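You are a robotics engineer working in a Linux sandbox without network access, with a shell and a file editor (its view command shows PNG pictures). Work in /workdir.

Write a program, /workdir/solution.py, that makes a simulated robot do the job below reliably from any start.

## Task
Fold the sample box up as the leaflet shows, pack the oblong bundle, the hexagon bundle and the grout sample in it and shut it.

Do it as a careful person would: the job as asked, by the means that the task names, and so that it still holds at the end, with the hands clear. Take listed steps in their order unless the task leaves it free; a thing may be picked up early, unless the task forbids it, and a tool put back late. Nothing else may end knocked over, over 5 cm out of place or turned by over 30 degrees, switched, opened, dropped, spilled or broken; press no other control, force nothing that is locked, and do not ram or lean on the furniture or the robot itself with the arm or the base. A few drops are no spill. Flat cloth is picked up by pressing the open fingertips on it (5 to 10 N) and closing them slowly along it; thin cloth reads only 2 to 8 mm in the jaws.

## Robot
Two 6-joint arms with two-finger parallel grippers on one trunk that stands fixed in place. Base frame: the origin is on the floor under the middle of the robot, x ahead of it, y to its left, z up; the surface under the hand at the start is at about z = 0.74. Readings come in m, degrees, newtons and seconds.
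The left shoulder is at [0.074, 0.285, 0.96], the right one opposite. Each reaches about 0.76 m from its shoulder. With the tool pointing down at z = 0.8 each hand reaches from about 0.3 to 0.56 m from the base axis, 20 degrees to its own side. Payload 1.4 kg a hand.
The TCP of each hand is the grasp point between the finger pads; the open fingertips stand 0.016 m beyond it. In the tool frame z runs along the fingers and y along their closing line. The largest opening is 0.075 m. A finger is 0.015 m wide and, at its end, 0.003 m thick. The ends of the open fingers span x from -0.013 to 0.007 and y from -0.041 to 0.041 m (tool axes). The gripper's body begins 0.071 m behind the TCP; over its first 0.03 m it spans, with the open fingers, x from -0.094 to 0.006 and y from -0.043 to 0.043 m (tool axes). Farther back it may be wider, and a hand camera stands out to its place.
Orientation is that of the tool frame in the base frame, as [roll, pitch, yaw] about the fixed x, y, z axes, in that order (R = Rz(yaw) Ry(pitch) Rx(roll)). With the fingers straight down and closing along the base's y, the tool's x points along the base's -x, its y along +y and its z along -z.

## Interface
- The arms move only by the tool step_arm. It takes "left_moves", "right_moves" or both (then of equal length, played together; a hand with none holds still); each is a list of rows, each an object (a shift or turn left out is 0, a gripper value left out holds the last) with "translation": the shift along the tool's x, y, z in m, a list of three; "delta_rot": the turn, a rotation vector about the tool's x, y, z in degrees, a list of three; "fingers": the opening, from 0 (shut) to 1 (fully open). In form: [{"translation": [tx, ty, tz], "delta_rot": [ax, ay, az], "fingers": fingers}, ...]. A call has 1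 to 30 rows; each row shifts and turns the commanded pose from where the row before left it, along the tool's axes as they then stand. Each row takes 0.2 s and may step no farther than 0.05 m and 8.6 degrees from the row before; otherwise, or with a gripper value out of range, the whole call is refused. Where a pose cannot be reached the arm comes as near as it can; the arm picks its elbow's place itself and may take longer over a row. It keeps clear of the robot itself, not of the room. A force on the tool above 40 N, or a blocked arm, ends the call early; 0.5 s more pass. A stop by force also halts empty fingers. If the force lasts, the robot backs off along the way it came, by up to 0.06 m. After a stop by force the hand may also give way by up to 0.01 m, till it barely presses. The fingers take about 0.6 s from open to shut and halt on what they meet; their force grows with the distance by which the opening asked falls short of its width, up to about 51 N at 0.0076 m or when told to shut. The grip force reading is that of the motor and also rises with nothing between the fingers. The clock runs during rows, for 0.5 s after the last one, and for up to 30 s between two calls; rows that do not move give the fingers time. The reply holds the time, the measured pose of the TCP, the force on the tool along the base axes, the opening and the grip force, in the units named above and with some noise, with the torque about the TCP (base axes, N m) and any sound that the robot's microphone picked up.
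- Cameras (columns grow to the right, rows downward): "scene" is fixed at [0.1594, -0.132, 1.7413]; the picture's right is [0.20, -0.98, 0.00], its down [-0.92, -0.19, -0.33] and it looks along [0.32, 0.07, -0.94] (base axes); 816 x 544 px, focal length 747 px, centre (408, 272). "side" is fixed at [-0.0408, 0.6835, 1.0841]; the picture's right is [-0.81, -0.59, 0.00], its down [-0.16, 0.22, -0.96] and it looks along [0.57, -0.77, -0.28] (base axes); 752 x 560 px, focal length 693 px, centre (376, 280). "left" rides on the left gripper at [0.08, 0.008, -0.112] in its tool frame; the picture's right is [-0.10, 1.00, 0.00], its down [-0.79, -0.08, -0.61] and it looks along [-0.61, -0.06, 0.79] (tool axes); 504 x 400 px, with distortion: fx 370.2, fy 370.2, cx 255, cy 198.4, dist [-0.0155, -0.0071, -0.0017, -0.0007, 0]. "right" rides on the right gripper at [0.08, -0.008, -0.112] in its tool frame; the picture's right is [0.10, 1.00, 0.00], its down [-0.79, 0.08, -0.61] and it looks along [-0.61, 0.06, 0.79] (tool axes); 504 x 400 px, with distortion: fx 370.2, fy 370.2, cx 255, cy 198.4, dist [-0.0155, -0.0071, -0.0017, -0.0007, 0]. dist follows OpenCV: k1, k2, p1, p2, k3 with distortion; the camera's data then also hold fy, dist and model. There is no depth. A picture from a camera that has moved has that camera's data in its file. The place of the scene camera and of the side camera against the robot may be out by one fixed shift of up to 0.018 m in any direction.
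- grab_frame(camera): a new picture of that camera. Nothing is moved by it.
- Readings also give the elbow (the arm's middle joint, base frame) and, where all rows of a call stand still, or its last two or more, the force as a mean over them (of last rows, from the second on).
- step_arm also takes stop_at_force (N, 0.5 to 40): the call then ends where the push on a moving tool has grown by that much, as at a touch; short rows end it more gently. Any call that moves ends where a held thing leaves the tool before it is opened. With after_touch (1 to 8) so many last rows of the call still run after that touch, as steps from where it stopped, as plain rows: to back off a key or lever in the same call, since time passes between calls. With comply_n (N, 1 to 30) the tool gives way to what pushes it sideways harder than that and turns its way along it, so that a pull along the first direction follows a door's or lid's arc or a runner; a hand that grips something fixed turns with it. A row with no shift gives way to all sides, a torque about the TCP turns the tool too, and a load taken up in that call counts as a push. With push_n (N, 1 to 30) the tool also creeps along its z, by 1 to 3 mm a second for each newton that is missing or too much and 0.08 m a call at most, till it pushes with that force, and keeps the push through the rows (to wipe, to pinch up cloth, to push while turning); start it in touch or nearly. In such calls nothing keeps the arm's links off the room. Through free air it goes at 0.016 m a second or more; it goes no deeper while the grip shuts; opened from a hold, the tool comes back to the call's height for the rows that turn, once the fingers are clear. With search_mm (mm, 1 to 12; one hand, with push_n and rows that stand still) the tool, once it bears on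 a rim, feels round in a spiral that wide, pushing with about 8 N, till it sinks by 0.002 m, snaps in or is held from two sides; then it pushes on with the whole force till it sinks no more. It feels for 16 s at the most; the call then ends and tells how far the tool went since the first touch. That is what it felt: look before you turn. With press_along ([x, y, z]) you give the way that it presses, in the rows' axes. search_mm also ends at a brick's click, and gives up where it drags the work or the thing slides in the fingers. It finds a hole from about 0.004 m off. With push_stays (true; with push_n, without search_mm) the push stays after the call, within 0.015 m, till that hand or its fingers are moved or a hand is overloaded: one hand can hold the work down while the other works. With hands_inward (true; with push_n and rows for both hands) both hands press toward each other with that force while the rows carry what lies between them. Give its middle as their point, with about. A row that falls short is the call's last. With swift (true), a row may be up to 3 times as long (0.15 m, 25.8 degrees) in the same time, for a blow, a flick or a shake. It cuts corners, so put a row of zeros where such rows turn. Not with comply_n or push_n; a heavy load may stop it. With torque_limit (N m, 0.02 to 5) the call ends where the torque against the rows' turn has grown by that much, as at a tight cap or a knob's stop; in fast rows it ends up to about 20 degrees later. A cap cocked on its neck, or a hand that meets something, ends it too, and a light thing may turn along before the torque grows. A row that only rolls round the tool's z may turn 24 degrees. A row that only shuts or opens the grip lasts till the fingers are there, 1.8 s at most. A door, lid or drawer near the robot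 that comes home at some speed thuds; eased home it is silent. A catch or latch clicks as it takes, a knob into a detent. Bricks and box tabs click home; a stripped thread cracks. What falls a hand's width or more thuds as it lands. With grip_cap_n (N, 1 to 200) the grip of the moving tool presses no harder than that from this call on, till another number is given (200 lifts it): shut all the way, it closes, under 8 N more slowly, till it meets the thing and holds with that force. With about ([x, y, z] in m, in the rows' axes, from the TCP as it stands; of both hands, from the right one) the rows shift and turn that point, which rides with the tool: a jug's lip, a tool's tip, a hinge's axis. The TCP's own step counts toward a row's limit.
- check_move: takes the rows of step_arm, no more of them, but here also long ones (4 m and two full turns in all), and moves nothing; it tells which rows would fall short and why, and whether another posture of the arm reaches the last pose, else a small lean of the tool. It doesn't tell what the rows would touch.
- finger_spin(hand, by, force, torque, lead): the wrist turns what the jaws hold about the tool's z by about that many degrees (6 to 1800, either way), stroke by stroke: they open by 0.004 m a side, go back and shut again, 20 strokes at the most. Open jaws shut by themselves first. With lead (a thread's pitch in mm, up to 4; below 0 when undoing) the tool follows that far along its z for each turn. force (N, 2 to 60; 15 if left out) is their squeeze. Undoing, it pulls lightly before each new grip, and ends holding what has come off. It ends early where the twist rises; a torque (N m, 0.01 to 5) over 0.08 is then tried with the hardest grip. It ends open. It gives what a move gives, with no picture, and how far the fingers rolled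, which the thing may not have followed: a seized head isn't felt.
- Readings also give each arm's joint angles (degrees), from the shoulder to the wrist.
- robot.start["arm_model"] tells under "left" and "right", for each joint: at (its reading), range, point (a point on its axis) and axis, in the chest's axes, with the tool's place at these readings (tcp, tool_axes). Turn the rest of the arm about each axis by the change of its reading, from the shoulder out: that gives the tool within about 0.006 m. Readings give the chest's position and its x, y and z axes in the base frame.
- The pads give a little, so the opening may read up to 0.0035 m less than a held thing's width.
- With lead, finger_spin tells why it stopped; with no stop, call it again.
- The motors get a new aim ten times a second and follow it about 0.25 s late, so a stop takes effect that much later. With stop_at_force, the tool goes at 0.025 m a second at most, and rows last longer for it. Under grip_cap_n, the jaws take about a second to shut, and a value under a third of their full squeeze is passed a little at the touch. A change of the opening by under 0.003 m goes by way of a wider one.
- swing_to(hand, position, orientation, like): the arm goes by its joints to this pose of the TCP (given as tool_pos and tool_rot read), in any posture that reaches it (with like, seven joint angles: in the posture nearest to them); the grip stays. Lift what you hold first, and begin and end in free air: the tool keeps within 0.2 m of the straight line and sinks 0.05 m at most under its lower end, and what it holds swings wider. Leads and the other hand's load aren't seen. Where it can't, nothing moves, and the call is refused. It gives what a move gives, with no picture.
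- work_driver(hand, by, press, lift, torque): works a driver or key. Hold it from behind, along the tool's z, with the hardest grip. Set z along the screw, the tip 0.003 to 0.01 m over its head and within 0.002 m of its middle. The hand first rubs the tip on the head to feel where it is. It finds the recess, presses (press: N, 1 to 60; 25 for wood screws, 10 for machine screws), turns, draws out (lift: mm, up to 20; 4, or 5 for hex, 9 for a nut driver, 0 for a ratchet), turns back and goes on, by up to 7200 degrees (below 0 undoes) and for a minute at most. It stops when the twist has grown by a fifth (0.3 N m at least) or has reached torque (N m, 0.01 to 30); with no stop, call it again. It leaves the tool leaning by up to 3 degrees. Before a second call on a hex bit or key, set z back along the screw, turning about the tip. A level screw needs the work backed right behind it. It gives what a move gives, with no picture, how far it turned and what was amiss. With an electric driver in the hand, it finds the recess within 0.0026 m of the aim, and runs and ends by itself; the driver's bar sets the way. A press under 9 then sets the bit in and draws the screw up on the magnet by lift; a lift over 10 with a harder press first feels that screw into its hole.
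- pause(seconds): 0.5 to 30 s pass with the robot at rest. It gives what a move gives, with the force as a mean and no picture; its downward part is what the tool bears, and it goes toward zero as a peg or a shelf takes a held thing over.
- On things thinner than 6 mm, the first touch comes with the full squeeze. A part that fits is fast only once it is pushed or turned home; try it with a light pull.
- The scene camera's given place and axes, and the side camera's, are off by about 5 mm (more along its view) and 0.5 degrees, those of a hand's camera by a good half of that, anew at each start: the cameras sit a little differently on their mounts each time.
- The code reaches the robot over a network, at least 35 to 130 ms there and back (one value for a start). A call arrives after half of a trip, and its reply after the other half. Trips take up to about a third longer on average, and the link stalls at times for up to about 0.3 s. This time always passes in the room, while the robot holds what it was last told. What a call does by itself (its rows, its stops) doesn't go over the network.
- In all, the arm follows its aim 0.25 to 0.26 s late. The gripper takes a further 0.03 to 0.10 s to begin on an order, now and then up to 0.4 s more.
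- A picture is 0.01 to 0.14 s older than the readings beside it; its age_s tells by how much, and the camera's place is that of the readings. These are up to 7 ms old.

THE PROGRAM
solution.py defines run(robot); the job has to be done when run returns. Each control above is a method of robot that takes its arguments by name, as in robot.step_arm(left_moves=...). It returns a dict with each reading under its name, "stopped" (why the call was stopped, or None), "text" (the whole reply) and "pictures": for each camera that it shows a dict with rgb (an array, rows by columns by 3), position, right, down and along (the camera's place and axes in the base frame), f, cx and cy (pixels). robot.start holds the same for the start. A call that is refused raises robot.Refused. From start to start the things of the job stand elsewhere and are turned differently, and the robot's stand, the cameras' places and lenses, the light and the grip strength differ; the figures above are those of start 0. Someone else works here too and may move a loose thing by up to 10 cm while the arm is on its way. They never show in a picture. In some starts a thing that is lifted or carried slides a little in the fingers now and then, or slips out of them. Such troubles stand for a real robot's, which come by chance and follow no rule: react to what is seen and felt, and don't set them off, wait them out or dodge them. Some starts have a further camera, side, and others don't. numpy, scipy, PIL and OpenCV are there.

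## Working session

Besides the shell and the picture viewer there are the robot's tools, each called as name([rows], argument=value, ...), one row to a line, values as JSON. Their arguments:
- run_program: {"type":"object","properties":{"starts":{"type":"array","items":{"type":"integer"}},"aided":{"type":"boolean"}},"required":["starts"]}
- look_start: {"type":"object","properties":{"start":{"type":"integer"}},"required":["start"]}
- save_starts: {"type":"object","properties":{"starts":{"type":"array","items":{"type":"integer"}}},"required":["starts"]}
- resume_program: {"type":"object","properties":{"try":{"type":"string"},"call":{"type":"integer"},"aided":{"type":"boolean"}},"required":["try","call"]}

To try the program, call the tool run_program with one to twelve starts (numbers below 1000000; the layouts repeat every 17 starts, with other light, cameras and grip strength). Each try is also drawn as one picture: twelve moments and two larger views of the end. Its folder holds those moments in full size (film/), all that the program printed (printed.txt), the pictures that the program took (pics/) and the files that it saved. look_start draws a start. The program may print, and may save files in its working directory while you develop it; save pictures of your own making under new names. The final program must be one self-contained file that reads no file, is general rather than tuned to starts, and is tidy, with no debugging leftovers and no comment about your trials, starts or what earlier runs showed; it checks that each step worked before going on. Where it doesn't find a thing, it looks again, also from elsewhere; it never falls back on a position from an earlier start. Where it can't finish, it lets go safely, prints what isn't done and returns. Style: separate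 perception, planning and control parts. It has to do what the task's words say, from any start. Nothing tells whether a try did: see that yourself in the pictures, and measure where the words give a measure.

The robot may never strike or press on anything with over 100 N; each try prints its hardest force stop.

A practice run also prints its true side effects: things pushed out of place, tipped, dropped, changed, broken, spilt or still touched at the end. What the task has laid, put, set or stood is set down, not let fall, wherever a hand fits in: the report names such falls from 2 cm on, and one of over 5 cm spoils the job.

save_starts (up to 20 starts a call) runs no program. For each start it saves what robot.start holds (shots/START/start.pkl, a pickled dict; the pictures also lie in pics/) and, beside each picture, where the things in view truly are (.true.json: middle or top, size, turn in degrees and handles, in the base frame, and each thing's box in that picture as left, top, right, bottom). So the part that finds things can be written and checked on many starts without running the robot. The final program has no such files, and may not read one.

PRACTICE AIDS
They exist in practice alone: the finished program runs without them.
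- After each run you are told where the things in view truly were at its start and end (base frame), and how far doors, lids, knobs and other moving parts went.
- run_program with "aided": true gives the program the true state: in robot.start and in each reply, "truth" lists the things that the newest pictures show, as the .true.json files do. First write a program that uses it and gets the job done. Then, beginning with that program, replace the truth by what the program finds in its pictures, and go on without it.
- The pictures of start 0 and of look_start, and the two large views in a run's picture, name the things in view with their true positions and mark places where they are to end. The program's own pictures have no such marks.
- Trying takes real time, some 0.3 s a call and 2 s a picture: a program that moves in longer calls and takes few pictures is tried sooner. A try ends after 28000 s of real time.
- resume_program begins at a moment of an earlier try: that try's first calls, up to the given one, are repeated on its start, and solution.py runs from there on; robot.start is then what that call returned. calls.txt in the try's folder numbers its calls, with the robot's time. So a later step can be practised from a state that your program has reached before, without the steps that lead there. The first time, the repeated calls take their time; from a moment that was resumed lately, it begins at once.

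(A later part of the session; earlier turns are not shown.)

```bash
cd /workdir/dev; sed -n 330,730p job.py; cat devj.py util.py off.py
```

```text
        points = np.array([apply(step.tool, step.at) for step in steps])
        moves = np.diff(points, axis=0)
        way = np.r_[0, np.cumsum(np.linalg.norm(moves, axis=1) + 1e-5)]
        goal, off, stays = 0.0, 0.0, 0
        for _ in range(int(2.5 * way[-1] / stride) + 6):
            goal = min(goal + max(stride - 1.5 * max(off - 0.003, 0), 0.2 * stride), way[-1])
            i = min(np.searchsorted(way, goal, "right") - 1, len(moves) - 1)
            step = steps[i].toward(steps[i + 1], (goal - way[i]) / (way[i + 1] - way[i]))
            step.force = step.force + extra
            if np.linalg.norm(step.force) > most:
                if goal > 0.85 * way[-1]:
                    break
                raise Trouble("the card does not give")
            self.stroke(0.06, worker, holder, [step])
            miss = self.rig.miss(hand, step.at)
            miss -= along * np.clip(miss @ along, -0.01, 0.01)
            off, stays = np.linalg.norm(miss), stays + (goal == way[-1])
            self.trace(goal, way[-1], off, step, hand)
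            if stays and off < 0.002 + 0.001 * stays:
                break
            extra = extra + 0.7 * self.rig.hands[hand].force_for(miss * max(1 - 0.0015 / off, 0))
            aside = extra - unit(moves[i] + 1e-9) * (unit(moves[i] + 1e-9) @ extra)
            extra = extra - aside * max(1 - 2.5 / (np.linalg.norm(aside) + 1e-9), 0)
        return self.rig.hands[hand].last, extra

    def come_beside(self, worker, holder, first, away):
        """Bring the worker down a little away from its first step, gently where the table is near."""
        outside = shifted(first.tool, self.belief.box()[:3, :3] @ away)
        self.stroke(0.12, worker, holder, [Step(raised(outside, 0.014))])
        self.stroke(0.03, worker, holder, [Step(outside)])
        self.check("outside")
        self.stroke(0.05, worker, holder, [first])

    def sweep(self, fold, worker, holder, now, over, seconds, most):
        """Push the panel round to this angle, keep it there a while, and ease it back. Tells the angles it is left at."""
        axes, place, start = worker.keys[1][None, :3, :3], np.array([worker.made_of]), now[fold.crease]
        depth = min(fold.depth, fold.corner(now, 0.0)[2] - 0.001)
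        states = fold.states(now, over, int((over - start) / 9) + 2)
        steps = [self.step(tool_poses(axes, fold.tips(axes, state, place, depth))[0], fold.push(state, start, fold.ramp(axes)[0]))
                 for state in states]
        steps[0].force = self.belief.box()[:3, :3] @ (-2.0 * fold.outward - 0.5 * Z)
        self.come_beside(worker, holder, steps[0], fold.berth(now)[0] * fold.outward)
        last, _ = self.drive(worker, holder, steps, fold.along, most=most)
        self.check("over")
        if seconds:
            self.rig.wait(seconds)
        rest = max(start, 0.58 * over - 7)
        eased = [i for i in range(len(states) - 2, -1, -1) if states[i + 1][fold.crease] > rest - 7]
        self.stroke(0.08, worker, holder, [Step(steps[i].tool, unit(steps[i].force + 1e-9) * np.linalg.norm(last.force) *
                                                0.8 * (i - eased[-1]) / len(eased)) for i in eased])
        return {**now, fold.crease: rest}

    def let_go(self, worker, holder):
        if self.back_off(worker.hand) or self.back_off(holder.hand):
            self.back_off(*HANDS)
        self.belief.loosen("box", [3, 3, 1])

    def fold(self, crease, over, seconds, most=11.5):
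        fold = FOLDS[crease]
        self.arrange(crease, lambda scene: folding_cost(scene, crease, over), 2.0)
        for _ in range(2):
            if is_flat(self.belief.angles(), crease):
                self.lift(crease)
                self.whim += is_flat(self.belief.angles(), crease)
        now = self.belief.angles()
        if is_flat(now, crease):
            raise Trouble("its edge did not come up")
        cost, worker, holder = plan_fold(self.asking(), crease, fold.states(now, over, 5))
        self.report(crease, cost, worker, holder)
        if worker is None:
            raise Trouble("no way to reach the " + crease)
        self.take_hold(worker, holder)
        now = self.belief.angles()
        if fold.corner(now, 0.0)[2] < fold.depth + 0.004 and over > 90:
            now = self.sweep(fold, worker, holder, now, 62, 0, most)
        self.expect({crease: self.sweep(fold, worker, holder, now, over, seconds, most)[crease]}, 9)
        for name in fold.family[1:]:
            angle, spread = (-22, 14) if name.endswith(" ear") else (now[name], 8 if name == "inner" else 3.5)
            self.expect({name: angle}, spread)
        self.let_go(worker, holder)
        self.inspect()

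    def turn_ear(self, ear):
        """Pinch an ear, turn it as far as the wrist goes, and leave its side upright."""
        self.arrange(ear, lambda scene: plan_ear(scene, ear)[0], 1.5)
        cost, worker, holder, lead, goal = plan_ear(self.asking(), ear)
        self.report(ear + " %d lead %d" % (goal, lead), cost, worker, holder)
        if worker is None:
            raise Trouble("no way to reach the " + ear)
        self.take_hold(worker, holder, ear_jaws(lead))
        (axes, spot), first = worker.made_of, self.belief.angle(ear) + lead
        self.shut_on(worker)
        held = lambda state, moment=0.0: self.step(pinching(axes, panel_frames(state)[ear], spot), moment * panel_frames(state)[ear][:3, 2])
        self.stroke(0.12, worker, holder, [held(state, 1.0) for state in ear_states(ear, first, goal, 12)[1:]])
        self.check("turned")
        self.rig.wait(7)
        rest = {ear: 0.6 * goal - 1, PANELS[ear][0]: 90}
        self.stroke(0.12, worker, holder, [held({**rest, ear: (goal + rest[ear]) / 2}), held(rest)])
        self.check("back")
        self.open_off(worker.hand)
        self.expect({ear: rest[ear]}, 4)
        self.belief.loosen(PANELS[ear][0], 2)
        self.let_go(worker, holder)
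        self.look(worker.hand, holder.hand)
        self.review()

    def lift_lid(self):
        """Pinch the flap and lift the lid by it, till the back wall's crease stays bent."""
        self.arrange("lid", lambda scene: plan_lid_lift(scene)[0], 1.6)
        cost, worker, holder = plan_lid_lift(self.asking())
        self.report("lid lift", cost, worker, holder)
        if worker is None:
            raise Trouble("no way to lift the lid")
        self.take_hold(worker, holder, JAWS)
        (axes, spot), states = worker.made_of, lifting_states(self.belief.angles(), 9)
        self.shut_on(worker)
        steps = [self.step(pinching(axes, panel_frames(state)["flap"], spot), 1.2 * panel_frames(state)["lid"][:3, 2]) for state in states]
        self.stroke(0.1, worker, holder, steps[1:])
        self.check("lifted")
        self.rig.wait(2)
        self.stroke(0.1, worker, holder, [Step(step.tool) for step in steps[-2:2:-1]])
        self.open_off(worker.hand)
        self.expect({"back": 18, "lid": 2, "flap": self.belief.angle("flap")}, 5.5)
        self.let_go(worker, holder)
        self.inspect()

    def raise_lid(self):
        """Push the lid up from behind till it stays standing."""
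        self.arrange("shut", shutting_cost, 1.8)
        fold, (cost, worker) = FOLDS["back"], plan_raise(self.scene())
        self.report("raise", cost, worker, None)
        if worker is None:
            raise Trouble("no way to raise the lid")
        self.go_alone(worker, 0.0, 0.1 * Y)
        axes, place, now = worker.keys[1][None, :3, :3], np.array([worker.made_of]), self.belief.angles()
        at = lambda state, force=NONE: self.step(tool_poses(axes, fold.tips(axes, state, place, fold.depth))[0], force)
        steps = [at(state, fold.push(state, now["back"], 90)) for state in raising_states(now, 5)]
        self.come_beside(worker, None, steps[0], fold.berth(now)[0] * fold.outward)
        self.drive(worker, None, steps, X, 0.015, 12)
        self.check("over")
        self.rig.wait(6)
        self.stroke(0.08, worker, None, [at({**now, "back": back, "lid": lid}) for back, lid in ((78, 33), (62, 24), (48, 12))])
        self.back_off(worker.hand, least=0.05)
        self.expect(RAISED, 7)
        self.belief.loosen("box", [4, 4, 1.5])
        self.inspect()

    def tuck(self):
        """Pull the lid over, tuck its flap in behind the front wall and press the lid home; the flap's spring keeps it shut."""
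        self.arrange("shut", lambda scene: plan_tuck(scene)[0], 2.0)
        cost, worker, holder = plan_tuck(self.asking())
        self.report("tuck", cost, worker, holder)
        if worker is None:
            raise Trouble("no way to shut the lid")
        self.go_alone(worker, OPEN, 0.03 * Z)
        level, place = worker.made_of
        stages, rear = tuck_stations(level[None], np.array([place]), self.belief.angles()), np.sign(level[1, 1])

        def steps(stations, finger):
            return [self.step(tools[0], force, width, (0, finger * width / 2, TIP)) for tools, width, force, _ in stations]

        pull = steps(stages[0], rear)
        self.stroke(0.08, worker, None, [Step(shifted(pull[0].tool, self.belief.box()[:3, :3] @ [0, 0.006, up])) for up in (0.04, 0)])
        self.drive(worker, None, pull, X, 0.015, 10)
        self.expect({name: stages[0][-1][3][name] for name in LOWERED}, 3)
        self.belief.loosen("box", [3, 3, 1])
        self.check("over")
        self.travel({holder.hand: 0.0}, **{holder.hand: self.belief.box() @ holder.keys[0]})
        self.look(holder.hand, worker.hand)
        self.move(0.1, **{holder.hand: self.step(holder.keys[1])})
        self.move(0.03, **{holder.hand: self.step(holder.keys[2])})
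        if stages[1]:
            tuck = steps(stages[1], -rear)
            self.stroke(0.05, worker, holder, tuck[:1])
            self.drive(worker, holder, tuck, X, 0.007, 16)
            self.check("tucked")
        press = steps(stages[2], rear)
        self.stroke(0.04, worker, holder, press[:1])
        self.drive(worker, holder, press, X, 0.008, 14, -2 * Z)
        self.check("pressed")
        self.rig.wait(10)
        self.back_off(worker.hand, least=0.11)
        self.stroke(0.05, holder, None, [self.step(holder.keys[1])])
        self.back_off(holder.hand, least=0.09)
        self.expect({"back": 88, "lid": 94}, 4)
        self.expect({"flap": 86}, SURE)
        self.belief.loosen("box", [4, 4, 1.5])
        self.inspect()

    def shut(self):
        if self.belief.angle("back") + self.belief.angle("lid") < 68:
            self.raise_lid()
        self.tuck()

    def arrange(self, work, cost_of, good):
        """Slide the box to where this piece of work can be done, unless it can be done where it stands."""
        for _ in range(2):
            stand = plan_stand(self.scene(), work, cost_of, good)
            if stand is None:
                return
            goal = standing(stand)[0]
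            for _ in range(3):
                if self.slide(goal) == 1:
                    break
            good += 1.5

    def slide(self, far_goal):
        """Take the box by a standing wall and slide it toward this pose; tells what share of the way one grip served for."""
        for share in (1, 0.6, 0.35):
            goal = blend(self.belief.box(), far_goal, share)
            cost, option = plan_slide(self.scene(), goal)
            if option is not None:
                break
        else:
            raise Trouble("no way to slide the box")
        self.report("slide %s %s" % (stand_of(goal) * [100, 100, 1], share), cost, option, None)
        self.go_alone(option, JAWS, option.keys[1][:3, 3])
        self.shut_on(option)
        box, hand = self.belief.box(), option.hand
        held = inv(box) @ self.rig.hands[hand].last.tool
        self.move(0.08, **{hand: [blend(box, goal, share) @ held for share in np.linspace(0, 1, 9)[1:]]})
        self.belief.get("box")[:] += [*(1000 * (goal - box)[:2, 3]), rotvec(goal[:3, :3] @ box[:3, :3].T)[2]]
        self.open_off(hand)
        self.belief.loosen("box", [5, 5, 2])
        self.look(hand, other(hand))
        self.review()
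        return share

    def shut_on(self, option):
        """Come down over a standing panel with the jaws ajar and shut them on it."""
        hand, (above, around, held) = option.hand, option.keys[:3]
        self.move(0.08, **{hand: [self.step(above), self.step(around)]})
        self.rig.settle(hand, within=0.002)
        self.gripping.add(hand)
        self.move(0.05, {"grip_cap_n": 30}, **{hand: [self.step(around, width=self.rig.hands[hand].width)] + [self.step(held, width=0.0)] * 4})
        self.check("pinched")
        if self.rig.hands[hand].width < 0.001:
            raise Trouble("the card is not between the fingers")

    def open_off(self, hand, back=0.04):
        last = self.rig.hands[hand].last
        opened = Step(last.tool, fingers=0.022 / OPEN)
        self.move(0.1, {"grip_cap_n": 200}, **{hand: [Step(last.tool), opened, opened, opened, Step(last.tool @ pose(p=-back * Z))]})
        self.gripping.discard(hand)

    def roll_front(self):
        """Press the inner wall over the ears, and nip it down against the front wall till its tabs click."""
        self.arrange("roll", lambda scene: plan_roll(scene)[0], 1.0)
        cost, worker, holder = plan_roll(self.asking())
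        self.report("roll", cost, worker, holder)
        if worker is None:
            raise Trouble("no way to reach the front wall")
        level, place = worker.made_of
        stations = roll_stations(level[None], np.array([place]), self.belief.angles())
        self.take_hold(worker, holder, stations[0][1])
        steps = [self.step(tools[0], force, width, (0, np.sign(level[1, 1]) * width / 2, TIP))
                 for tools, width, force, _ in stations]
        self.come_beside(worker, holder, steps[0], -0.014 * Y)
        clicks = self.rig.clicks
        self.drive(worker, holder, steps[:-2], X, 0.009, 20)
        self.check("tucked")
        nipped = steps[-1].tool
        self.gripping.add(worker.hand)
        self.stroke(0.06, worker, holder, [Step(nipped, -3 * Z, fingers=0.0105 / OPEN)] * 3)
        self.check("closed")
        ridge = bearing(level[None], np.array([place]))[0]
        self.stroke(0.06, worker, holder, [self.step(raised(ridge, 0.008), -2 * Z, at=RAIL)])
        for press in (19, 24, 24, 27, 24, 27):
            for load, width in ((press, 0.0105), (press, 0), (4, 0)):
                if self.rig.clicks < clicks + 2 and (load > 4 or self.rig.hands[worker.hand].width > 0.009):
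                    self.stroke(0.04, worker, holder, [self.step(ridge, -load * Z, width, RAIL)] * 3, lax=True)
                    self.check("borne" if width else "squeezed")
        self.expect(*((LATCHED, 3) if self.rig.clicks > clicks else (dict(zip(CHAIN, (50, 33, 70))), 12)))
        self.stroke(0.08, worker, holder, [Step(self.rig.hands[worker.hand].last.tool, fingers=0.03 / OPEN)] * 3)
        self.gripping.discard(worker.hand)
        self.let_go(worker, holder)
        self.inspect()

    def lock_front(self):
        """With its tabs in their slots, the front wall holds its ears and the sides square."""
        square = {**LATCHED, "near": 90, "far": 90, "near front ear": 88, "far front ear": 88}
        self.expect(square, 1)
        self.belief.locked.update(square)

    # -- the loose things

    def carry(self, name, plan):
        """Pick a thing up and set it down as planned."""
        cost, pick, put = plan
        self.report("carry " + name, cost, None, None)
        if pick is None:
            raise Trouble("no way to carry it")
        hand, planned, size = pick.hand, self.things[name], ITEMS[name][1]
        pick.sweeps = np.vstack([pick.balls, put.balls])
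        self.go_alone(pick, OPEN, NONE)
        if not self.spot(self.rig.view(hand), name, planned[:3, 3], 0.06):
            del self.things[name]
            raise Surprise("it is not where it was")
        change = inv(planned) @ self.things[name]
        if np.linalg.norm(change[:2, 3]) > 0.022 or abs(rotvec(change[:3, :3])[2]) > 15:
            raise Surprise("it has been moved")
        tool = self.things.pop(name) @ pick.made_of
        self.move(0.12, **{hand: [drawn_back(tool), blend(drawn_back(tool), tool, 0.6)]})
        self.move(0.05, **{hand: tool})
        self.rig.settle(hand, within=0.002)
        self.gripping.add(hand)
        self.move(0.1, {"grip_cap_n": 200}, **{hand: [Step(tool, fingers=0.0)] * 5})
        self.check("taken")
        self.feel_thing(hand, size)
        self.loads[hand] = carried(inv(pick.made_of)[None], thing_balls(name))[0]
        self.move(0.1, **{hand: drawn_back(tool)})
        self.feel_thing(hand, size)
        self.travel({}, **{hand: self.belief.box() @ put.keys[0]})
        self.feel_thing(hand, size)
        self.look(hand, other(hand))
        self.move(0.1, **{hand: self.step(put.keys[0])})
        self.rig.settle(hand, within=0.002)
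        self.move(0.06, **{hand: self.step(raised(put.keys[2], 0.012))})
        self.rig.settle(hand, within=0.002)
        down = self.step(put.keys[2], -3 * Z)
        self.move(0.03, **{hand: [self.step(raised(put.keys[2], -0.002)), down]})
        self.check("put")
        ajar = Step(down.tool, fingers=(size + 0.01) / OPEN)
        self.move(0.08, **{hand: [ajar] * 4 + [self.step(raised(put.keys[2], HOVER))]})
        self.gripping.discard(hand)
        del self.loads[hand]
        self.things[name] = self.belief.box() @ put.made_of
        return hand

    def feel_thing(self, hand, size):
        if abs(self.rig.hands[hand].width - size + 0.001) > 0.0045:
            raise Trouble("it is not between the fingers")

    def in_the_way(self, name):
        return np.linalg.norm(self.things[name][:2, 3] - WORK_MIDDLE) < 0.35

    def clear_room(self):
        """Move the things that lie where the box is to be folded."""
        parked = set()

        def park():
            self.search(*ITEMS)
            plans = {name: plan_parking(self.scene(), name) for name in ITEMS if name not in parked and self.in_the_way(name)}
            name = min(plans, key=lambda name: plans[name][0], default=None)
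            if name is None or plans[name][1] is None:
                parked.update(ITEMS)
            else:
                self.carry(name, plans[name])
                parked.add(name)

        self.ensure("moving the samples aside", lambda: len(parked) == len(ITEMS), park, tries=9)

    def pack(self, name):
        self.search(name)
        plan = plan_packing(self.scene(), name)
        if plan[0] > 2.5:
            self.arrange("pack", lambda scene: plan_parking(scene, name, 0.3)[0], 9)
            self.carry(name, plan_parking(self.scene(), name, 0.3))
            self.arrange("pack", lambda scene: plan_packing(scene, name)[0], 1.5)
            plan = plan_packing(self.scene(), name)
        hand = self.carry(name, plan)
        put = self.things.pop(name)
        if not any(self.spot(self.rig.view(camera), name, put[:3, 3], 0.05, TABLE + CARD) for camera in (hand, "scene", other(hand))):
            self.inspect()
            self.search(name)
        if is_inside(self.belief.box(), self.things[name]):
            self.packed[name] = inv(self.belief.box()) @ self.things.pop(name)

    # -- the whole job

    def do_all(self):
        angle, sides = self.belief.angle, ("near", "far")
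        self.survey()
        self.clear_room()
        for side in sorted(sides, key=lambda side: folding_cost(self.scene(), side, 162)):
            self.ensure("the %s side" % side, lambda: angle(side) > 81.5, lambda: self.fold(side, 162, 10, 18), FOLDS[side].family, 6)
        self.ensure("the front wall's edge", lambda: not is_flat(self.belief.angles(), "front"), lambda: self.raise_edge("front"), ["inner"])
        for ear in [side + end for end in (" front ear", " back ear") for side in sides]:
            self.ensure("the " + ear, lambda: angle(ear) > 72, lambda: self.turn_ear(ear), [ear])
        for ear in ("near front ear", "far front ear"):
            self.ensure("the " + ear, lambda: angle(ear) > 76, lambda: self.turn_ear(ear), [ear])
        self.ensure("the front wall", lambda: angle("front") > 24, lambda: self.fold("front", 72, 0), CHAIN)
        self.ensure("the inner wall", lambda: sum(map(angle, CHAIN)) > 255, self.roll_front, CHAIN)
        self.lock_front()
        for wing in ("far wing", "near wing"):
            self.ensure("the " + wing, lambda: angle(wing) > 88, lambda: self.fold(wing, 162, 8, 14), [wing])
        self.ensure("the flap", lambda: angle("flap") > 46, lambda: self.fold("flap", 112, 5, 16), ["flap"])
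        self.ensure("the back wall", lambda: angle("back") + 0.7 * angle("lid") > 11, self.lift_lid, LID_CHAIN)
        self.ensure("the back wall", lambda: angle("back") > 28, lambda: self.fold("back", 82, 8), LID_CHAIN)
        for name in ITEMS:
            self.ensure("packing the " + name, lambda: name in self.packed, lambda: self.pack(name), tries=6)
        self.ensure("shutting the lid", lambda: angle("back") + angle("lid") > 168, self.shut, LID_CHAIN)

def say(o):
    if o is None: return '-'
    R=o.keys[1][:3,:3];return f"{o.hand[0]} c={o.cost:.2f} at={np.round(np.array(o.made_of[1] if isinstance(o.made_of,tuple) else o.made_of)*1000)} tilt={tilt_of(R):.0f} az={np.degrees(np.arctan2(-R[1,2],-R[0,2])):.0f} x={np.degrees(np.arctan2(R[1,0],R[0,0])):.0f}"
import os,glob
class Dev(Job):
    def __init__(s,robot):
        spy=Spy(robot);Job.__init__(s,spy);s.spy=spy;s.seen=[];s.T={}
    def view(s,*a):
        v=Job.view(s,*a);s.seen.append(v);s.T.update(s.spy.fresh);return v
    def look(s,*c):
        s.seen,s.T,before=[],{},(s.belief.mean.copy(),s.belief.cov.copy());Job.look(s,*c);record(s.rig,s.seen,before,s.T)
    def trace_thing(s,v,n,q,F):
        t=s.spy.fresh.get(n);print('  SPOT',v.name,n[0],'%.2f'%q,(1000*F[:2,3]).round(),t and ((1000*(F[:2,3]-t['centre'][:2])).round(),round(wrap(2*(rotvec(F[:3,:3])[2]-t['yaw']))/2)))
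    quiet=('down','nipped','held','outside')
    def check(s,tag):
        if tag in s.quiet: return
        T={}
        if s.spy.start.get('truth') and tag in('tucked','closed','squeezed','pressed','over'):
            for h in HANDS: s.rig.view(h);T.update(s.spy.fresh)
        print('  CHECK',s.spy.n,tag,' '.join(f"{short(k)}={t['now']:.0f}" for k,t in sorted(T.items()) if k in CREASES and abs(t['now']-s.belief.angle(k))>2),s.rig.clicks,*(f'{h[0]}: w={1000*s.rig.hands[h].width:.1f} miss={(1000*s.belief.box()[:3,:3].T@s.rig.miss(h)).round()}' for h in HANDS if s.rig.hands[h].last and s.rig.tool(h)[2,3]<TABLE+.1))
    watch=()
    def trace(s,goal,end,lag,step,h):
        if not s.watch: return
        R=s.belief.box()[:3,:3].T;n=s.spy.n;T={}
        for c in (h,other(h)):
            if all(k in T for k in s.watch): break
            s.rig.view(c);T.update(s.spy.fresh)
        I=lambda v:' '.join('%.0f'%x for x in v)
        print(f'   {n} {goal*1000:.0f}/{end*1000:.0f} at',I(1000*apply(inv(s.belief.box())@s.rig.tool(h),step.at)),'FF',R@step.force,'miss',I(1000*R@s.rig.miss(h,step.at)),'w%.0f'%(1000*s.rig.hands[h].width),'|',I(T.get(k,{}).get('now',np.nan) for k in s.watch))
    def tuck(s):
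        s.watch=('flap','lid','back') if s.spy.start.get('truth') else ()
        try: Job.tuck(s)
        finally: s.watch=()
    def report(s,c,cost,w,h): print('PLAN',s.spy.n,c,'%.2f'%cost,say(w),'|',say(h))
    def ensure(s,what,*a,**k):
        try: Job.ensure(s,what,*a,**k)
        finally: print('DONE',what,s.spy.n,'t=%d'%s.spy.r['time_s'],'cpu=%d'%time.process_time())
def run(robot):
    j=Dev(robot)
    try: j.do_all()
    except Failure as e: print('FAILURE',e)
import json,pickle,numpy as np,cv2
from PIL import Image
def start(s): return pickle.load(open(f'/workdir/shots/{s}/start.pkl','rb'))
def truth(s):
    T={}
    for c in ['scene','left','right','side']:
        try:
            for t in json.load(open(f'/workdir/shots/{s}/pics/000_{c}.true.json'))['things']: T[t['name']]=t
        except Exception as e: pass
    return T
def proj(p,P):
    P=np.asarray(P,float)-np.array(p['position'])
    x=P@np.array(p['right']);y=P@np.array(p['down']);z=P@np.array(p['along'])
    x=x/z;y=y/z
    if 'dist' in p:
        k1,k2,p1,p2,k3=p['dist'];r=x*x+y*y;g=1+k1*r+k2*r*r+k3*r**3
        x,y=x*g+2*p1*x*y+p2*(r+2*x*x),y*g+p1*(r+2*y*y)+2*p2*x*y
    return np.stack([p['f']*x+p['cx'],p.get('fy',p['f'])*y+p['cy']],-1)
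def ortho(p,c,yaw,ext,res=0.0005,z=0.743):
    u=np.arange(ext[0],ext[1],res);v=np.arange(ext[3],ext[2],-res)
    U,V=np.meshgrid(u,v);a=np.radians(yaw)
    P=np.stack([c[0]+U*np.cos(a)-V*np.sin(a),c[1]+U*np.sin(a)+V*np.cos(a),np.full(U.shape,z)],-1)
    q=proj(p,P).astype(np.float32)
    return cv2.remap(p['rgb'],q[...,0],q[...,1],cv2.INTER_CUBIC)
import sys,glob,pickle;sys.path.insert(0,'/workdir/dev')
from util import *
for f in('kin','model','shape','see','track','place','plan','ctl'): exec(open(f'/workdir/dev/{f}.py').read())
np.set_printoptions(precision=1,suppress=True,linewidth=200)
class R_:pass
def rig0(s):
    r=R_();r.start=start(s%17);return Rig(r)
def load(run,n,cam='*'):
    f=glob.glob(f'/workdir/runs/{run:03d}_*/v{n:03d}_{cam}.pkl')[0];d=pickle.load(open(f,'rb'));v=d['view']
    G=v['given'];view=View(v['name'],dict(rgb=v['rgb'],right=G[:3,0],down=G[:3,1],along=G[:3,2],position=G[:3,3],f=v['f'],fy=v['focal'][1],cx=v['centre'][0]+.5,cy=v['centre'][1]+.5,dist=v['dist']),v['joints'])
    return view,d
SITES=pickle.load(open('/workdir/dev/sites.pkl','rb'))
def scene0(s,at=None,free=False,**angles):
    rig=rig0(s);T=truth(s);t=T['sample box'];at=at or (*t['centre'][:2],t['yaw'])
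    table,leaf=SITES[s];things={k:pose(turn(Z,T[k]['yaw']),T[k]['centre']) for k in ITEMS}
    if free: table=(pose(p=(1,-.6,TABLE)),np.array([.9,1.6]));leaf=pose(p=(1.2,0,TABLE));things={}
    return Scene({h:rig.hands[h].arm for h in HANDS},np.array(rig.robot.start['pictures']['scene']['position']),table,leaf,things,pose(turn(Z,at[2]),[at[0],at[1],TABLE]),{**dict.fromkeys(CREASES,0.0),**{k.replace('_',' '):v for k,v in angles.items()}})
def say(o):
    if o is None: return '-'
    R=o.keys[1][:3,:3];return f"{o.hand[0]} c={o.cost:.2f} at={np.round(np.array(o.made_of[1] if isinstance(o.made_of,tuple) else o.made_of)*1000)} tilt={tilt_of(R):.0f} az={np.degrees(np.arctan2(-R[1,2],-R[0,2])):.0f} x={np.degrees(np.arctan2(R[1,0],R[0,0])):.0f}"
```

```bash
cd /workdir/dev; sed -n 1,410p plan.py
```

```text
# ----------------------------------------------------------------------------- planning: what is in the way

BASES = {"left": np.array([0.06, 0.3, 0.92]), "right": np.array([0.06, -0.3, 0.92])}
FINGER_BALLS = len(finger_balls(0))
HAND_BALLS = FINGER_BALLS + len(BODY)


def block(frame, low, high):
    """A box as six planes (normal, offset)."""
    normals = np.vstack([frame[:3, :3].T, -frame[:3, :3].T])
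    return np.column_stack([normals, normals @ frame[:3, 3] + np.r_[high, -np.array(low)]])


TRUNK = block(np.eye(4), (-0.1, -0.45, 0), (0.172, 0.45, 0.895))


def gaps(balls, solids):
    """The least room between each set of balls (..., n, 4) and the solids."""
    if not len(solids):
        return np.ones(balls.shape[:-2])
    planes = np.float32(solids).transpose(1, 0, 2)
    centres = np.float32(balls[..., :3]).reshape(-1, 3)
    beyond = centres @ planes[0, :, :3].T - planes[0, :, 3]
    for plane in planes[1:]:
        np.maximum(beyond, centres @ plane[:, :3].T - plane[:, 3], out=beyond)
    return (beyond.min(1).reshape(balls.shape[:-1]) - balls[..., 3]).min(-1)


def ball_gaps(sets, others):
    """The least room between each set of balls (..., n, 4) and other balls (m, 4)."""
    a, b = np.float32(sets).reshape(-1, 4), np.float32(others)
    square = (a[:, :3] ** 2).sum(1)[:, None] + (b[:, :3] ** 2).sum(1) - 2 * a[:, :3] @ b[:, :3].T
    return ((np.sqrt(np.maximum(square, 0)) - b[:, 3]).min(1) - a[:, 3]).reshape(sets.shape[:-1]).min(-1)


def shortfall(value, least, ample):
    """A cost that is 0 where the value is ample, 1 where it just does, and endless below."""
    return np.where(value < least, np.inf, np.clip((ample - value) / (ample - least), 0, 1) ** 2)


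def is_inside(box, frame):
    return np.abs(apply(inv(box), frame[:3, 3])[:2]).max() < 0.07


class Scene:
    """The arms, the table, the leaflet, the loose things and the box, as the planner takes them."""

    def __init__(self, arms, eye, table, leaflet, things, box, angles, whim=0, bumps=0):
        self.arms, self.eye, self.table, self.leaflet = arms, eye, table, leaflet
        self.things, self.box, self.angles, self.whim, self.loads = things, box, angles, whim, {}
        self.wary, self.allows = 0.02 * min(bumps, 3), lambda worker, holder: True
        deep, wide, high = LEAFLET
        stand = block(leaflet, (0, -wide / 2 - 0.015, 0), (deep, wide / 2 + 0.015, high))
        for row, x in ((0, deep), (3, 0)):
            normal = leaflet[:3, :3] @ unit([high * np.sign(x - deep / 2), 0, deep / 2])
            stand[row] = [*normal, normal @ apply(leaflet, [x, 0, 0])]
        corner = table[0]
        self.walls = [block(corner, (-0.015, -2, -1), (2, 3, 2)), block(corner, (-3, -2, -1), (2, 0.02, 2))]
        self.fixed = [stand, block(np.eye(4), (-0.1, -0.45, 0.8), (0.172, 0.45, 0.895)), *self.walls]
        self.top = block(np.eye(4), (-1, -2, 0), (2, 2, TABLE))

    def but(self, **changes):
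        other = copy.copy(self)
        other.__dict__.update(changes)
        return other

    def on_table(self, points):
        """How far inside the table's outline these points lie."""
        corner, size = self.table
        inward = apply(inv(corner), points[..., :3])[..., :2] * [-1, 1]
        return np.minimum(inward, size - inward).min(-1)

    def loose(self):
        """The things that are not in the box."""
        return {name: frame for name, frame in self.things.items() if not is_inside(self.box, frame)}

    def solids(self, angles=None, touched=()):
        """The solids that the fingers must keep off, and those that they may touch."""
        frames = panel_frames({**self.angles, **(angles or {})})
        parts = {name: block(self.box @ frames[name], [*ring.min(0), 0], [*ring.max(0), CARD])
                 for name, (*_, ring) in PANELS.items()}
        parts.update({name: block(frame, -ITEMS[name] / 2, ITEMS[name] / 2) for name, frame in self.things.items()})
        flat = [name for name in frames if apply(frames[name], at_height(PANELS[name][3], 0))[:, 2].max() < 0.006]
        touched = {*touched, *(flat if "table" in touched else ())}
        parts["table"] = self.top
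        return (self.fixed + [solid for name, solid in parts.items() if name not in touched],
                [solid for name, solid in parts.items() if name in touched])

    def balls(self, hand, tools, width):
        parts = [hand_balls(tools, width), arm_balls(self.arms[hand].inverse(tools)[2])]
        return np.concatenate(parts + ([carried(tools, self.loads[hand])] if hand in self.loads else []), 1)

    def room(self, hand, balls, angles=None, touched=()):
        """Room around the fingers and around the rest of the arm."""
        off, met = self.solids(angles, touched)
        trunk = np.concatenate([balls[:, HAND_BALLS:HAND_BALLS + 5], np.tile([*BASES[hand], 0.05], (len(balls), 1, 1))], 1)
        body = balls[:, FINGER_BALLS:HAND_BALLS]
        own = np.linalg.norm(body[:, :, None, :3] - trunk[:, None, :, :3], axis=3) - body[..., 3:] - trunk[:, None, :, 3]
        rest = np.minimum(gaps(balls[:, FINGER_BALLS:], off + met), own.min((1, 2)) - 0.012)
        return gaps(balls[:, :FINGER_BALLS], off), rest


# ----------------------------------------------------------------------------- planning: choosing how to hold the hands

class Option:
    """One hand's way through a piece of work: its key poses in the box frame and what they were made from."""

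    def __init__(self, hand, cost, keys, balls, made_of):
        self.hand, self.cost, self.keys, self.made_of = hand, cost, keys, made_of
        self.commands, self.balls, self.sweeps = keys, balls, balls


def orientations(tilts, turns=16):
    """Tool axes for fingers that point down, leaning by these angles toward all sides."""
    around = [turn(Z, a) for a in np.arange(turns) * 360 / turns]
    leans = [side @ turn(Y, tilt) @ -Z for tilt in tilts for side in (around if tilt else around[:1])]
    return np.array([aim(along, side @ X) for along in leans for side in around])


def tool_poses(axes, tips, tip=(0, 0, TIP)):
    """Poses with these axes that put a point of the tool at these places."""
    T = np.zeros((*np.broadcast_shapes(axes.shape[:-2], tips.shape[:-1]), 4, 4))
    T[..., :3, :3], T[..., :3, 3], T[..., 3, 3] = axes, tips - axes @ np.array(tip, float), 1
    return T


def raised(tools, by):
    return shifted(tools, by * Z)


def strain_cost(scene, hand, tools, press):
    """Pressing down needs a command far beyond the hand, which must stay in range and off the robot."""
    arm = scene.arms[hand]
    command = arm.strained(tools, -press * Z)
    way = np.linalg.norm(command[:, :3, 3] - tools[:, :3, 3], axis=1)
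    angle = np.degrees(Rot.from_matrix(command[:, :3, :3] @ tools[:, :3, :3].transpose(0, 2, 1)).magnitude())
    room = gaps(carried(command, BODY), [TRUNK])
    return shortfall(-np.maximum(way / 0.125, angle / 23), -1, -0.6) + shortfall(room, 0.005, 0.02 + scene.wary) + \
        shortfall(arm.inverse(command)[1], 1, 6)


def options(scene, keys, checks, cost, made_of, hands=HANDS, count=12, tried=260, press=0.0, pressing=(-1,)):
    """The best and unlike ones among many ways (n, k, 4, 4); checks tell each key's width, creases and contacts.
    After a failed try the scene's whim stirs the costs, so that the next one goes another way."""
    found = []
    cost = cost + 0.35 * min(scene.whim, 2) * np.random.default_rng(scene.whim).random(len(cost))
    for hand in hands:
        index = np.flatnonzero(np.isfinite(cost))
        tools = scene.box @ keys[index]
        joints, margin, skeleton = scene.arms[hand].inverse(tools)
        joints, shape = joints.reshape(*tools.shape[:2], 6), tools.shape[:2]
        total = cost[index] + shortfall(margin.reshape(shape).min(1, initial=90), 5, 22)
        total[np.abs(np.diff(joints, axis=1)).max((1, 2), initial=0) > 100] = np.inf
        able = np.isfinite(total)
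        if press and able.any():
            total[able] += np.max([strain_cost(scene, hand, tools[able, k], press) for k in pressing], 0)
        marks = np.concatenate([tools[:, 1, :3, 3] + tools[:, 1, :3, :3] @ p for p in ([0.08, 0, -0.11], [-0.04, 0, -0.17])], 1)
        best = unlike(total, marks, tried, 0.03)
        if not len(best):
            continue
        balls, fingers, rest = [], [], []
        for k, (width, angles, touched) in enumerate(checks):
            balls.append(scene.balls(hand, tools[best, k], width))
            for values, value in zip((fingers, rest), scene.room(hand, balls[-1], angles, touched)):
                values.append(value)
        total = total[best] + shortfall(np.min(fingers, 0), 0.002, 0.012) + shortfall(np.min(rest, 0), 0.005, 0.025)
        found += [Option(hand, total[i], keys[index[best[i]]], np.concatenate([b[i] for b in balls]), made_of[index[best[i]]])
                  for i in unlike(total, marks[best], count, 0.05)]
    return sorted(found, key=lambda option: option.cost)


def unlike(cost, marks, count, apart):
    cost, chosen = cost.copy(), []
    while len(chosen) < count and np.isfinite(cost).any():
        chosen.append(int(cost.argmin()))
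        cost[((marks - marks[chosen[-1]]) ** 2).sum(1) < apart ** 2] = np.inf
    return np.array(chosen, int)


def best_alone(found):
    return min(((option.cost, option) for option in found), key=lambda plan: plan[0], default=(np.inf, None))


def best_pair(scene, workers, holders, extra):
    """The worker and the holder that keep clear of each other at the least cost and that the robot allows, with that cost."""
    for refusals in range(7):
        best, care = (np.inf, None, None), refusals + 50 * scene.wary
        for worker in workers:
            others = [(h, worker.cost + h.cost + extra(worker, h)) for h in holders if h.hand != worker.hand]
            for first in range(0, len(others), 20):
                batch = [(holder, cost) for holder, cost in others[first:first + 20] if cost < best[0]]
                if batch:
                    room = ball_gaps(np.array([holder.balls[::2] for holder, _ in batch]), worker.balls[::2])
                    for (holder, cost), penalty in zip(batch, (2 + care) * shortfall(room, 0.022, 0.07 + 0.01 * care)):
                        best = min(best, (cost + penalty, worker, holder), key=lambda pair: pair[0])
        if best[1] is None or scene.allows(*best[1:]):
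            return best
        for option in best[1:]:
            option.cost += 0.5
    return np.inf, None, None


# ----------------------------------------------------------------------------- planning: folds

HOVER, JAWS, HOLD_PRESS, ROLL_PRESS, NIP_PRESS = 0.085, 0.03, 18.0, 26.0, 27.0
_up = np.arange(0, 60, 1.5)
_thick = 2.3 + 0.16 * _up + 0.21 * np.maximum(_up - 28, 0)
SHUT_FINGERS = np.vstack([np.column_stack([x, side * y, -_up]) for side in (-1, 1)
                          for x, y in ((6.3 + 0.04 * _up, _thick), (-6 - 0.78 * _up, 2.3 + 0.06 * _up))]) / 1000
LEANS = orientations((0, 8, 16, 24, 32, 40))
HOLDS = orientations((0, 12, 24, 36, 45), 12)


def tilt_of(axes):
    return np.degrees(np.arccos(np.clip(-axes[..., 2, 2], -1, 1)))


def leading(axes, way, up):
    """The point of the shut fingers, so far above their lowest, that lies farthest along this way."""
    points = np.einsum("nij,mj->nmi", axes, SHUT_FINGERS)
    height = points[..., 2] - points[..., 2].min(1, keepdims=True)
    pick = np.where(np.abs(height - up) < 0.0016, points @ way, -1).argmax(1)
    return points[np.arange(len(axes)), pick]


class Fold:
    """A panel that is pushed round or pinched near a place on its free edge."""

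    def __init__(self, crease, panel, edge, outward, places, depth=0.014, roll=29):
        self.crease, self.panel, self.places, self.depth, self.roll = crease, panel, places, depth, roll
        self.edge, self.outward = np.array([*edge, 0.0]), np.array([*outward, 0.0])
        self.along = np.abs(np.cross(self.outward, Z))
        self.family = [n for n, carried in zip(PANELS, EDGES.carried_by[crease]) if carried]

    def states(self, now, over, count):
        """The creases as the panel is pushed round; those between it and the pushed edge give a little."""
        start, between = now[self.crease], self.family[1:self.family.index(self.panel) + 1]
        return [{**now, self.crease: x, **{name: now[name] + 11 * min((x - start) / 15, 1) for name in between}}
                for x in np.linspace(start, over, count)]

    def corner(self, angles, place):
        return apply(panel_frames(angles)[self.panel], self.edge + np.multiply.outer(place, self.along))

    def berth(self, angles):
        """How far outside the edge the fingers come down, and from how high: the lid's flap may hang over it."""
        edge = self.corner(angles, 0.0)
        end = FOLDS["flap"].corner(angles, 0.0) if self.panel == "lid" else edge
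        return 0.011 + 1.3 * max((end - edge) @ self.outward + 0.006 * (self.panel == "lid"), 0), max(end[2] + 0.025, HOVER)

    def at_edge(self, axes, angles, place, depth):
        """Fingertip places that bring the fingers' side against the edge, with their end this far below it."""
        corner = self.corner(angles, place)
        return corner - (1 - self.along) * leading(axes, -self.outward, min(depth, max(corner[..., 2].min() - 0.001, 0)))

    def on_face(self, axes, angles, place, depth, tips=None):
        """Fingertip places that touch the outer face; or, for given places, how deep they would sink into it."""
        frame, ring = panel_frames(angles)[self.panel], PANELS[self.panel][3]
        spot = self.edge - depth * self.outward + np.multiply.outer(place, self.along) if tips is None else \
            apply(inv(frame), tips)
        points = np.einsum("nij,mj->nmi", frame[:3, :3].T @ axes, SHUT_FINGERS) + spot[:, None]
        over = ((points[..., :2] > ring.min(0) + 0.001) & (points[..., :2] < ring.max(0) - 0.001)).all(2)
        over &= (points - self.edge) @ self.outward < -0.001
        sunk = np.where(over, points[..., 2], -1).max(1)
        return apply(frame, spot - sunk[:, None] * Z) if tips is None else sunk

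    def tips(self, axes, angles, place, depth):
        """Fingertip places that touch the panel without sliding on it as it turns."""
        face = self.on_face(axes, angles, place, depth)
        if (panel_frames(angles)[self.panel][:3, :3] @ self.outward) @ self.outward < -0.2:
            return face
        edge = self.at_edge(axes, angles, place, depth)
        return np.where((self.on_face(axes, angles, place, depth, edge) > 0.001)[:, None], face, edge)

    def normal(self, angles):
        return panel_frames(angles)[self.panel][:3, 2]

    def ramp(self, axes):
        """By how many degrees the fingers' leading side slopes up under a low edge."""
        low, high = (leading(axes, -self.outward, up) for up in (0.006, 0.02))
        return np.degrees(np.arctan2((high - low) @ self.outward, 0.014))

    def push(self, angles, rest, ramp):
        """The force that holds the panel at these angles, no steeper than friction on the fingers allows."""
        way, steepest = self.normal(angles), np.radians(ramp + 20)
        if way[2] > np.sin(steepest):
            way = np.sin(steepest) * Z - np.cos(steepest) * self.outward
        frames, (_, point, axis, _) = panel_frames(angles), PANELS[self.crease]
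        arm = apply(frames[self.panel], self.edge - self.depth / 2 * self.outward) - apply(frames[self.crease], [*point, 0])
        lever = np.cross(arm, way) @ frames[self.crease][:3, :3] @ axis
        return way * crease_moment(self.crease, angles[self.crease], rest) / max(lever, 0.02)


FOLDS = {"flap": Fold("flap", "flap", (0, FLAP_END), (0, 1), (-0.045, 0, 0.045)),
         "front": Fold("front", "inner", (0, INNER_END), (0, -1), (-0.015, 0.015), 0.016, 34),
         "back": Fold("back", "lid", (0, FLAP_V + CARD / 2), (0, 1), (-0.05, 0, 0.05), 0.022)}
for _side, _s in (("near", -1), ("far", 1)):
    FOLDS[_side] = Fold(_side, _side, (_s * (HALF_U + WALL), 0), (_s, 0), (-0.055, 0, 0.055), 0.016)
    _name = _side + " wing"
    FOLDS[_name] = Fold(_name, _name, (_s * WING_END, 0), (_s, 0), (0.2, 0.225, 0.248), 0.012)
    for _name, _t in ((_side + " front ear", -1), (_side + " back ear", 1)):
        FOLDS[_name] = Fold(_name, _name, (_s * 0.141, 0), (_s, 0), (_t * 0.108, _t * 0.116))


def holders(scene, spots, states, workers):
    """Ways for the workers' other hand to press the box onto the table at one of these places."""
    hands = [hand for hand in HANDS if any(worker.hand != hand for worker in workers)]
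    spots = at_height(spots, CARD)
    spots = spots[scene.on_table(apply(scene.box, spots)) > 0.02]
    axes, tips = np.repeat(HOLDS, len(spots), 0), np.tile(spots, (len(HOLDS), 1))
    lowest = np.repeat(np.einsum("nj,mj->nm", HOLDS[:, 2], SHUT_FINGERS).min(1), len(spots))
    down = tool_poses(axes, tips - lowest[:, None] * Z)
    keys = np.stack([raised(down, HOVER)] + [down] * len(states), 1)
    checks = [(0, None, ())] + [(0, angles, ("table",)) for angles in states]
    found = options(scene, keys, checks, (tilt_of(axes) / 45) ** 2, tips, hands, count=90, tried=320, press=HOLD_PRESS)
    for option in found:
        strained = scene.arms[option.hand].strained(scene.box @ option.keys[1:2], -HOLD_PRESS * Z)
        option.commands = np.array([option.keys[0], option.keys[1], inv(scene.box) @ strained[0]])
        option.balls = np.vstack([option.balls[:2 * len(option.balls) // len(checks)],
                                  scene.balls(option.hand, strained, 0)[0, FINGER_BALLS:]])
    return found


def straddling(axes, outward, inner_tips, roll, width):
    """Open hands across a crease, rolled inward about the fingertip that stands inside it."""
    axes = turn(np.cross(outward, Z), roll) @ axes
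    inner = -np.sign(axes[..., 1] @ outward)[..., None] * axes[..., 1] * width / 2 + TIP * axes[..., 2]
    return tool_poses(axes, inner_tips + 0.0062 * np.abs(axes[..., 2:, 0]) * Z - inner, (0, 0, 0))


def plan_lift(scene, crease):
    """A hand that stands across the panel's crease, nips its cut edge and rolls it up.
    The nip holds best where the fingertip's square corner is its lowest and meets the edge first."""
    fold = FOLDS[crease]
    stances = [(s, yaw, lean) for s in (-1, 1) for yaw in (8, 2, 15) for lean in (7, 13, 19, 25, 31, 0, -7, -14)]
    level = np.array([aim(-Z, s * fold.along - np.tan(np.radians(yaw)) * fold.outward) @ turn(Y, -lean) for s, yaw, lean in stances])
    places = np.linspace(fold.places[0], fold.places[-1], 5)
    axes = np.repeat(level, len(places), 0)
    tips = fold.edge + (0.006 - OPEN) * fold.outward + np.outer(np.tile(places, len(level)), fold.along) + CARD * Z
    keys = np.stack([straddling(axes, fold.outward, tips, roll, OPEN) for roll in (-3, -3, fold.roll / 2, fold.roll)], 1)
    keys[:, 0, 2, 3] += HOVER
    cost = np.repeat([(lean / 30) ** 2 + abs(yaw - 8) / 20 + 0.9 * (lean <= 0) for _, yaw, lean in stances], len(places))
    cost += shortfall(scene.on_table(apply(scene.box, tips)), 0.015, 0.03)
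    checks = [(OPEN, None, ())] + [(OPEN, None, ["table", *fold.family])] * 3
    return best_alone(options(scene, keys, checks, cost, tips, count=1, press=NIP_PRESS - 1, pressing=(1, -1)))


def grid(us, vs):
    return np.array([(u, v) for u in us for v in vs])


def pushers(scene, fold, states):
    """Shut hands that push a panel through these states."""
    cost = (tilt_of(LEANS) / 45) ** 2 + shortfall(fold.ramp(LEANS), -12, 14)
    leans, cost = LEANS[np.isfinite(cost)], cost[np.isfinite(cost)]
    axes, place = np.repeat(leans, len(fold.places), 0), np.tile(fold.places, len(leans))
    tips = np.stack([fold.tips(axes, state, place, fold.depth) for state in states], 1)
    outside, above = fold.berth(states[0])
    start = tips[:, 0] + outside * fold.outward
    keys = tool_poses(axes[:, None], np.concatenate([start[:, None], start[:, None], tips], 1))
    keys[:, 0, 2, 3] += np.maximum(above - start[:, 2], 0.04)
    checks = [(0, None, ())] + [(0, state, ["table", *fold.family]) for state in states[:1] + states]
    return options(scene, keys, checks, np.repeat(cost, len(fold.places)), place)


def plan_fold(scene, crease, states):
    """A worker that pushes the panel through these states, and a holder."""
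    fold = FOLDS[crease]
    workers = pushers(scene, fold, states)
    if "wing" in crease or crease == "flap":
        spots = grid((-0.048, -0.02, 0.02, 0.048), (0.178, 0.2, 0.225))
    else:
        spots = grid((-0.05, -0.025, 0, 0.025, 0.05), (-0.042, -0.03) if crease == "back" else (-0.055, -0.025, 0, 0.03, 0.06))
    spots = spots[((at_height(spots, 0) - fold.edge) @ fold.outward > -0.18) | (crease in ("front", "back"))]
    held = holders(scene, spots, [states[0], states[len(states) // 2], states[-1]], workers)
    return best_pair(scene, workers, held, lambda worker, holder: 2 * float(
        shortfall(-abs(holder.made_of @ fold.along - worker.made_of), -0.065, -0.01)))


def is_flat(angles, crease, least=0.0115):
    """Whether a panel's edge lies too low for a finger to get under it."""
    return FOLDS[crease].corner(angles, 0.0)[2] < least


def folding_cost(scene, crease, over):
    lift = plan_lift(scene, crease)[0] if is_flat(scene.angles, crease) else 0.0
    lifted = {**scene.angles, crease: max(scene.angles[crease], 14)}
    return lift + plan_fold(scene, crease, FOLDS[crease].states(lifted, over, 5))[0] if np.isfinite(lift) else lift


def pinching(axes, frame, spot):
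    """Tool poses that hold a panel's spot between the fingertips, with these axes in the flat blank."""
    return frame @ tool_poses(axes, spot + CARD / 2 * Z)


def plan_pinch(scene, crease, states, jaws=JAWS, twist=np.eye(4), shifts=(), pitches=range(-36, 37, 9), count=12):
    """Hands that come down over a standing panel, perhaps askew, and hold it through these states or shifts of the box."""
    fold, depth = FOLDS[crease], 0.02
    grips = np.array([aim(-fold.outward, s * fold.along) @ turn(Y, pitch) for s in (-1, 1) for pitch in pitches])
    axes, place = np.repeat(grips, len(fold.places), 0), np.tile(fold.places, len(grips))
    spots = fold.edge - depth * fold.outward + np.outer(place, fold.along)
    first, *frames = [panel_frames({**scene.angles, **state})[fold.panel] for state in [{}] + states]
    keys = np.stack([pinching(axes, first @ twist, spots + out * fold.outward) for out in (depth + 0.025, 0)] +
                    [pinching(axes, frame, spots) for frame in frames + [shift @ first for shift in shifts]], 1)
    met = [crease] + [name for name in fold.family if scene.angles[name] < 20]
    checks = [(jaws, None, ()), (jaws, None, met)] + [(CARD, state, met) for state in states]
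    checks += [(JAWS, None, PANELS)] * len(shifts)
    return options(scene, keys, checks, (axes[:, :, 2] @ fold.along) ** 2, list(zip(axes, spots)), count=count)
```

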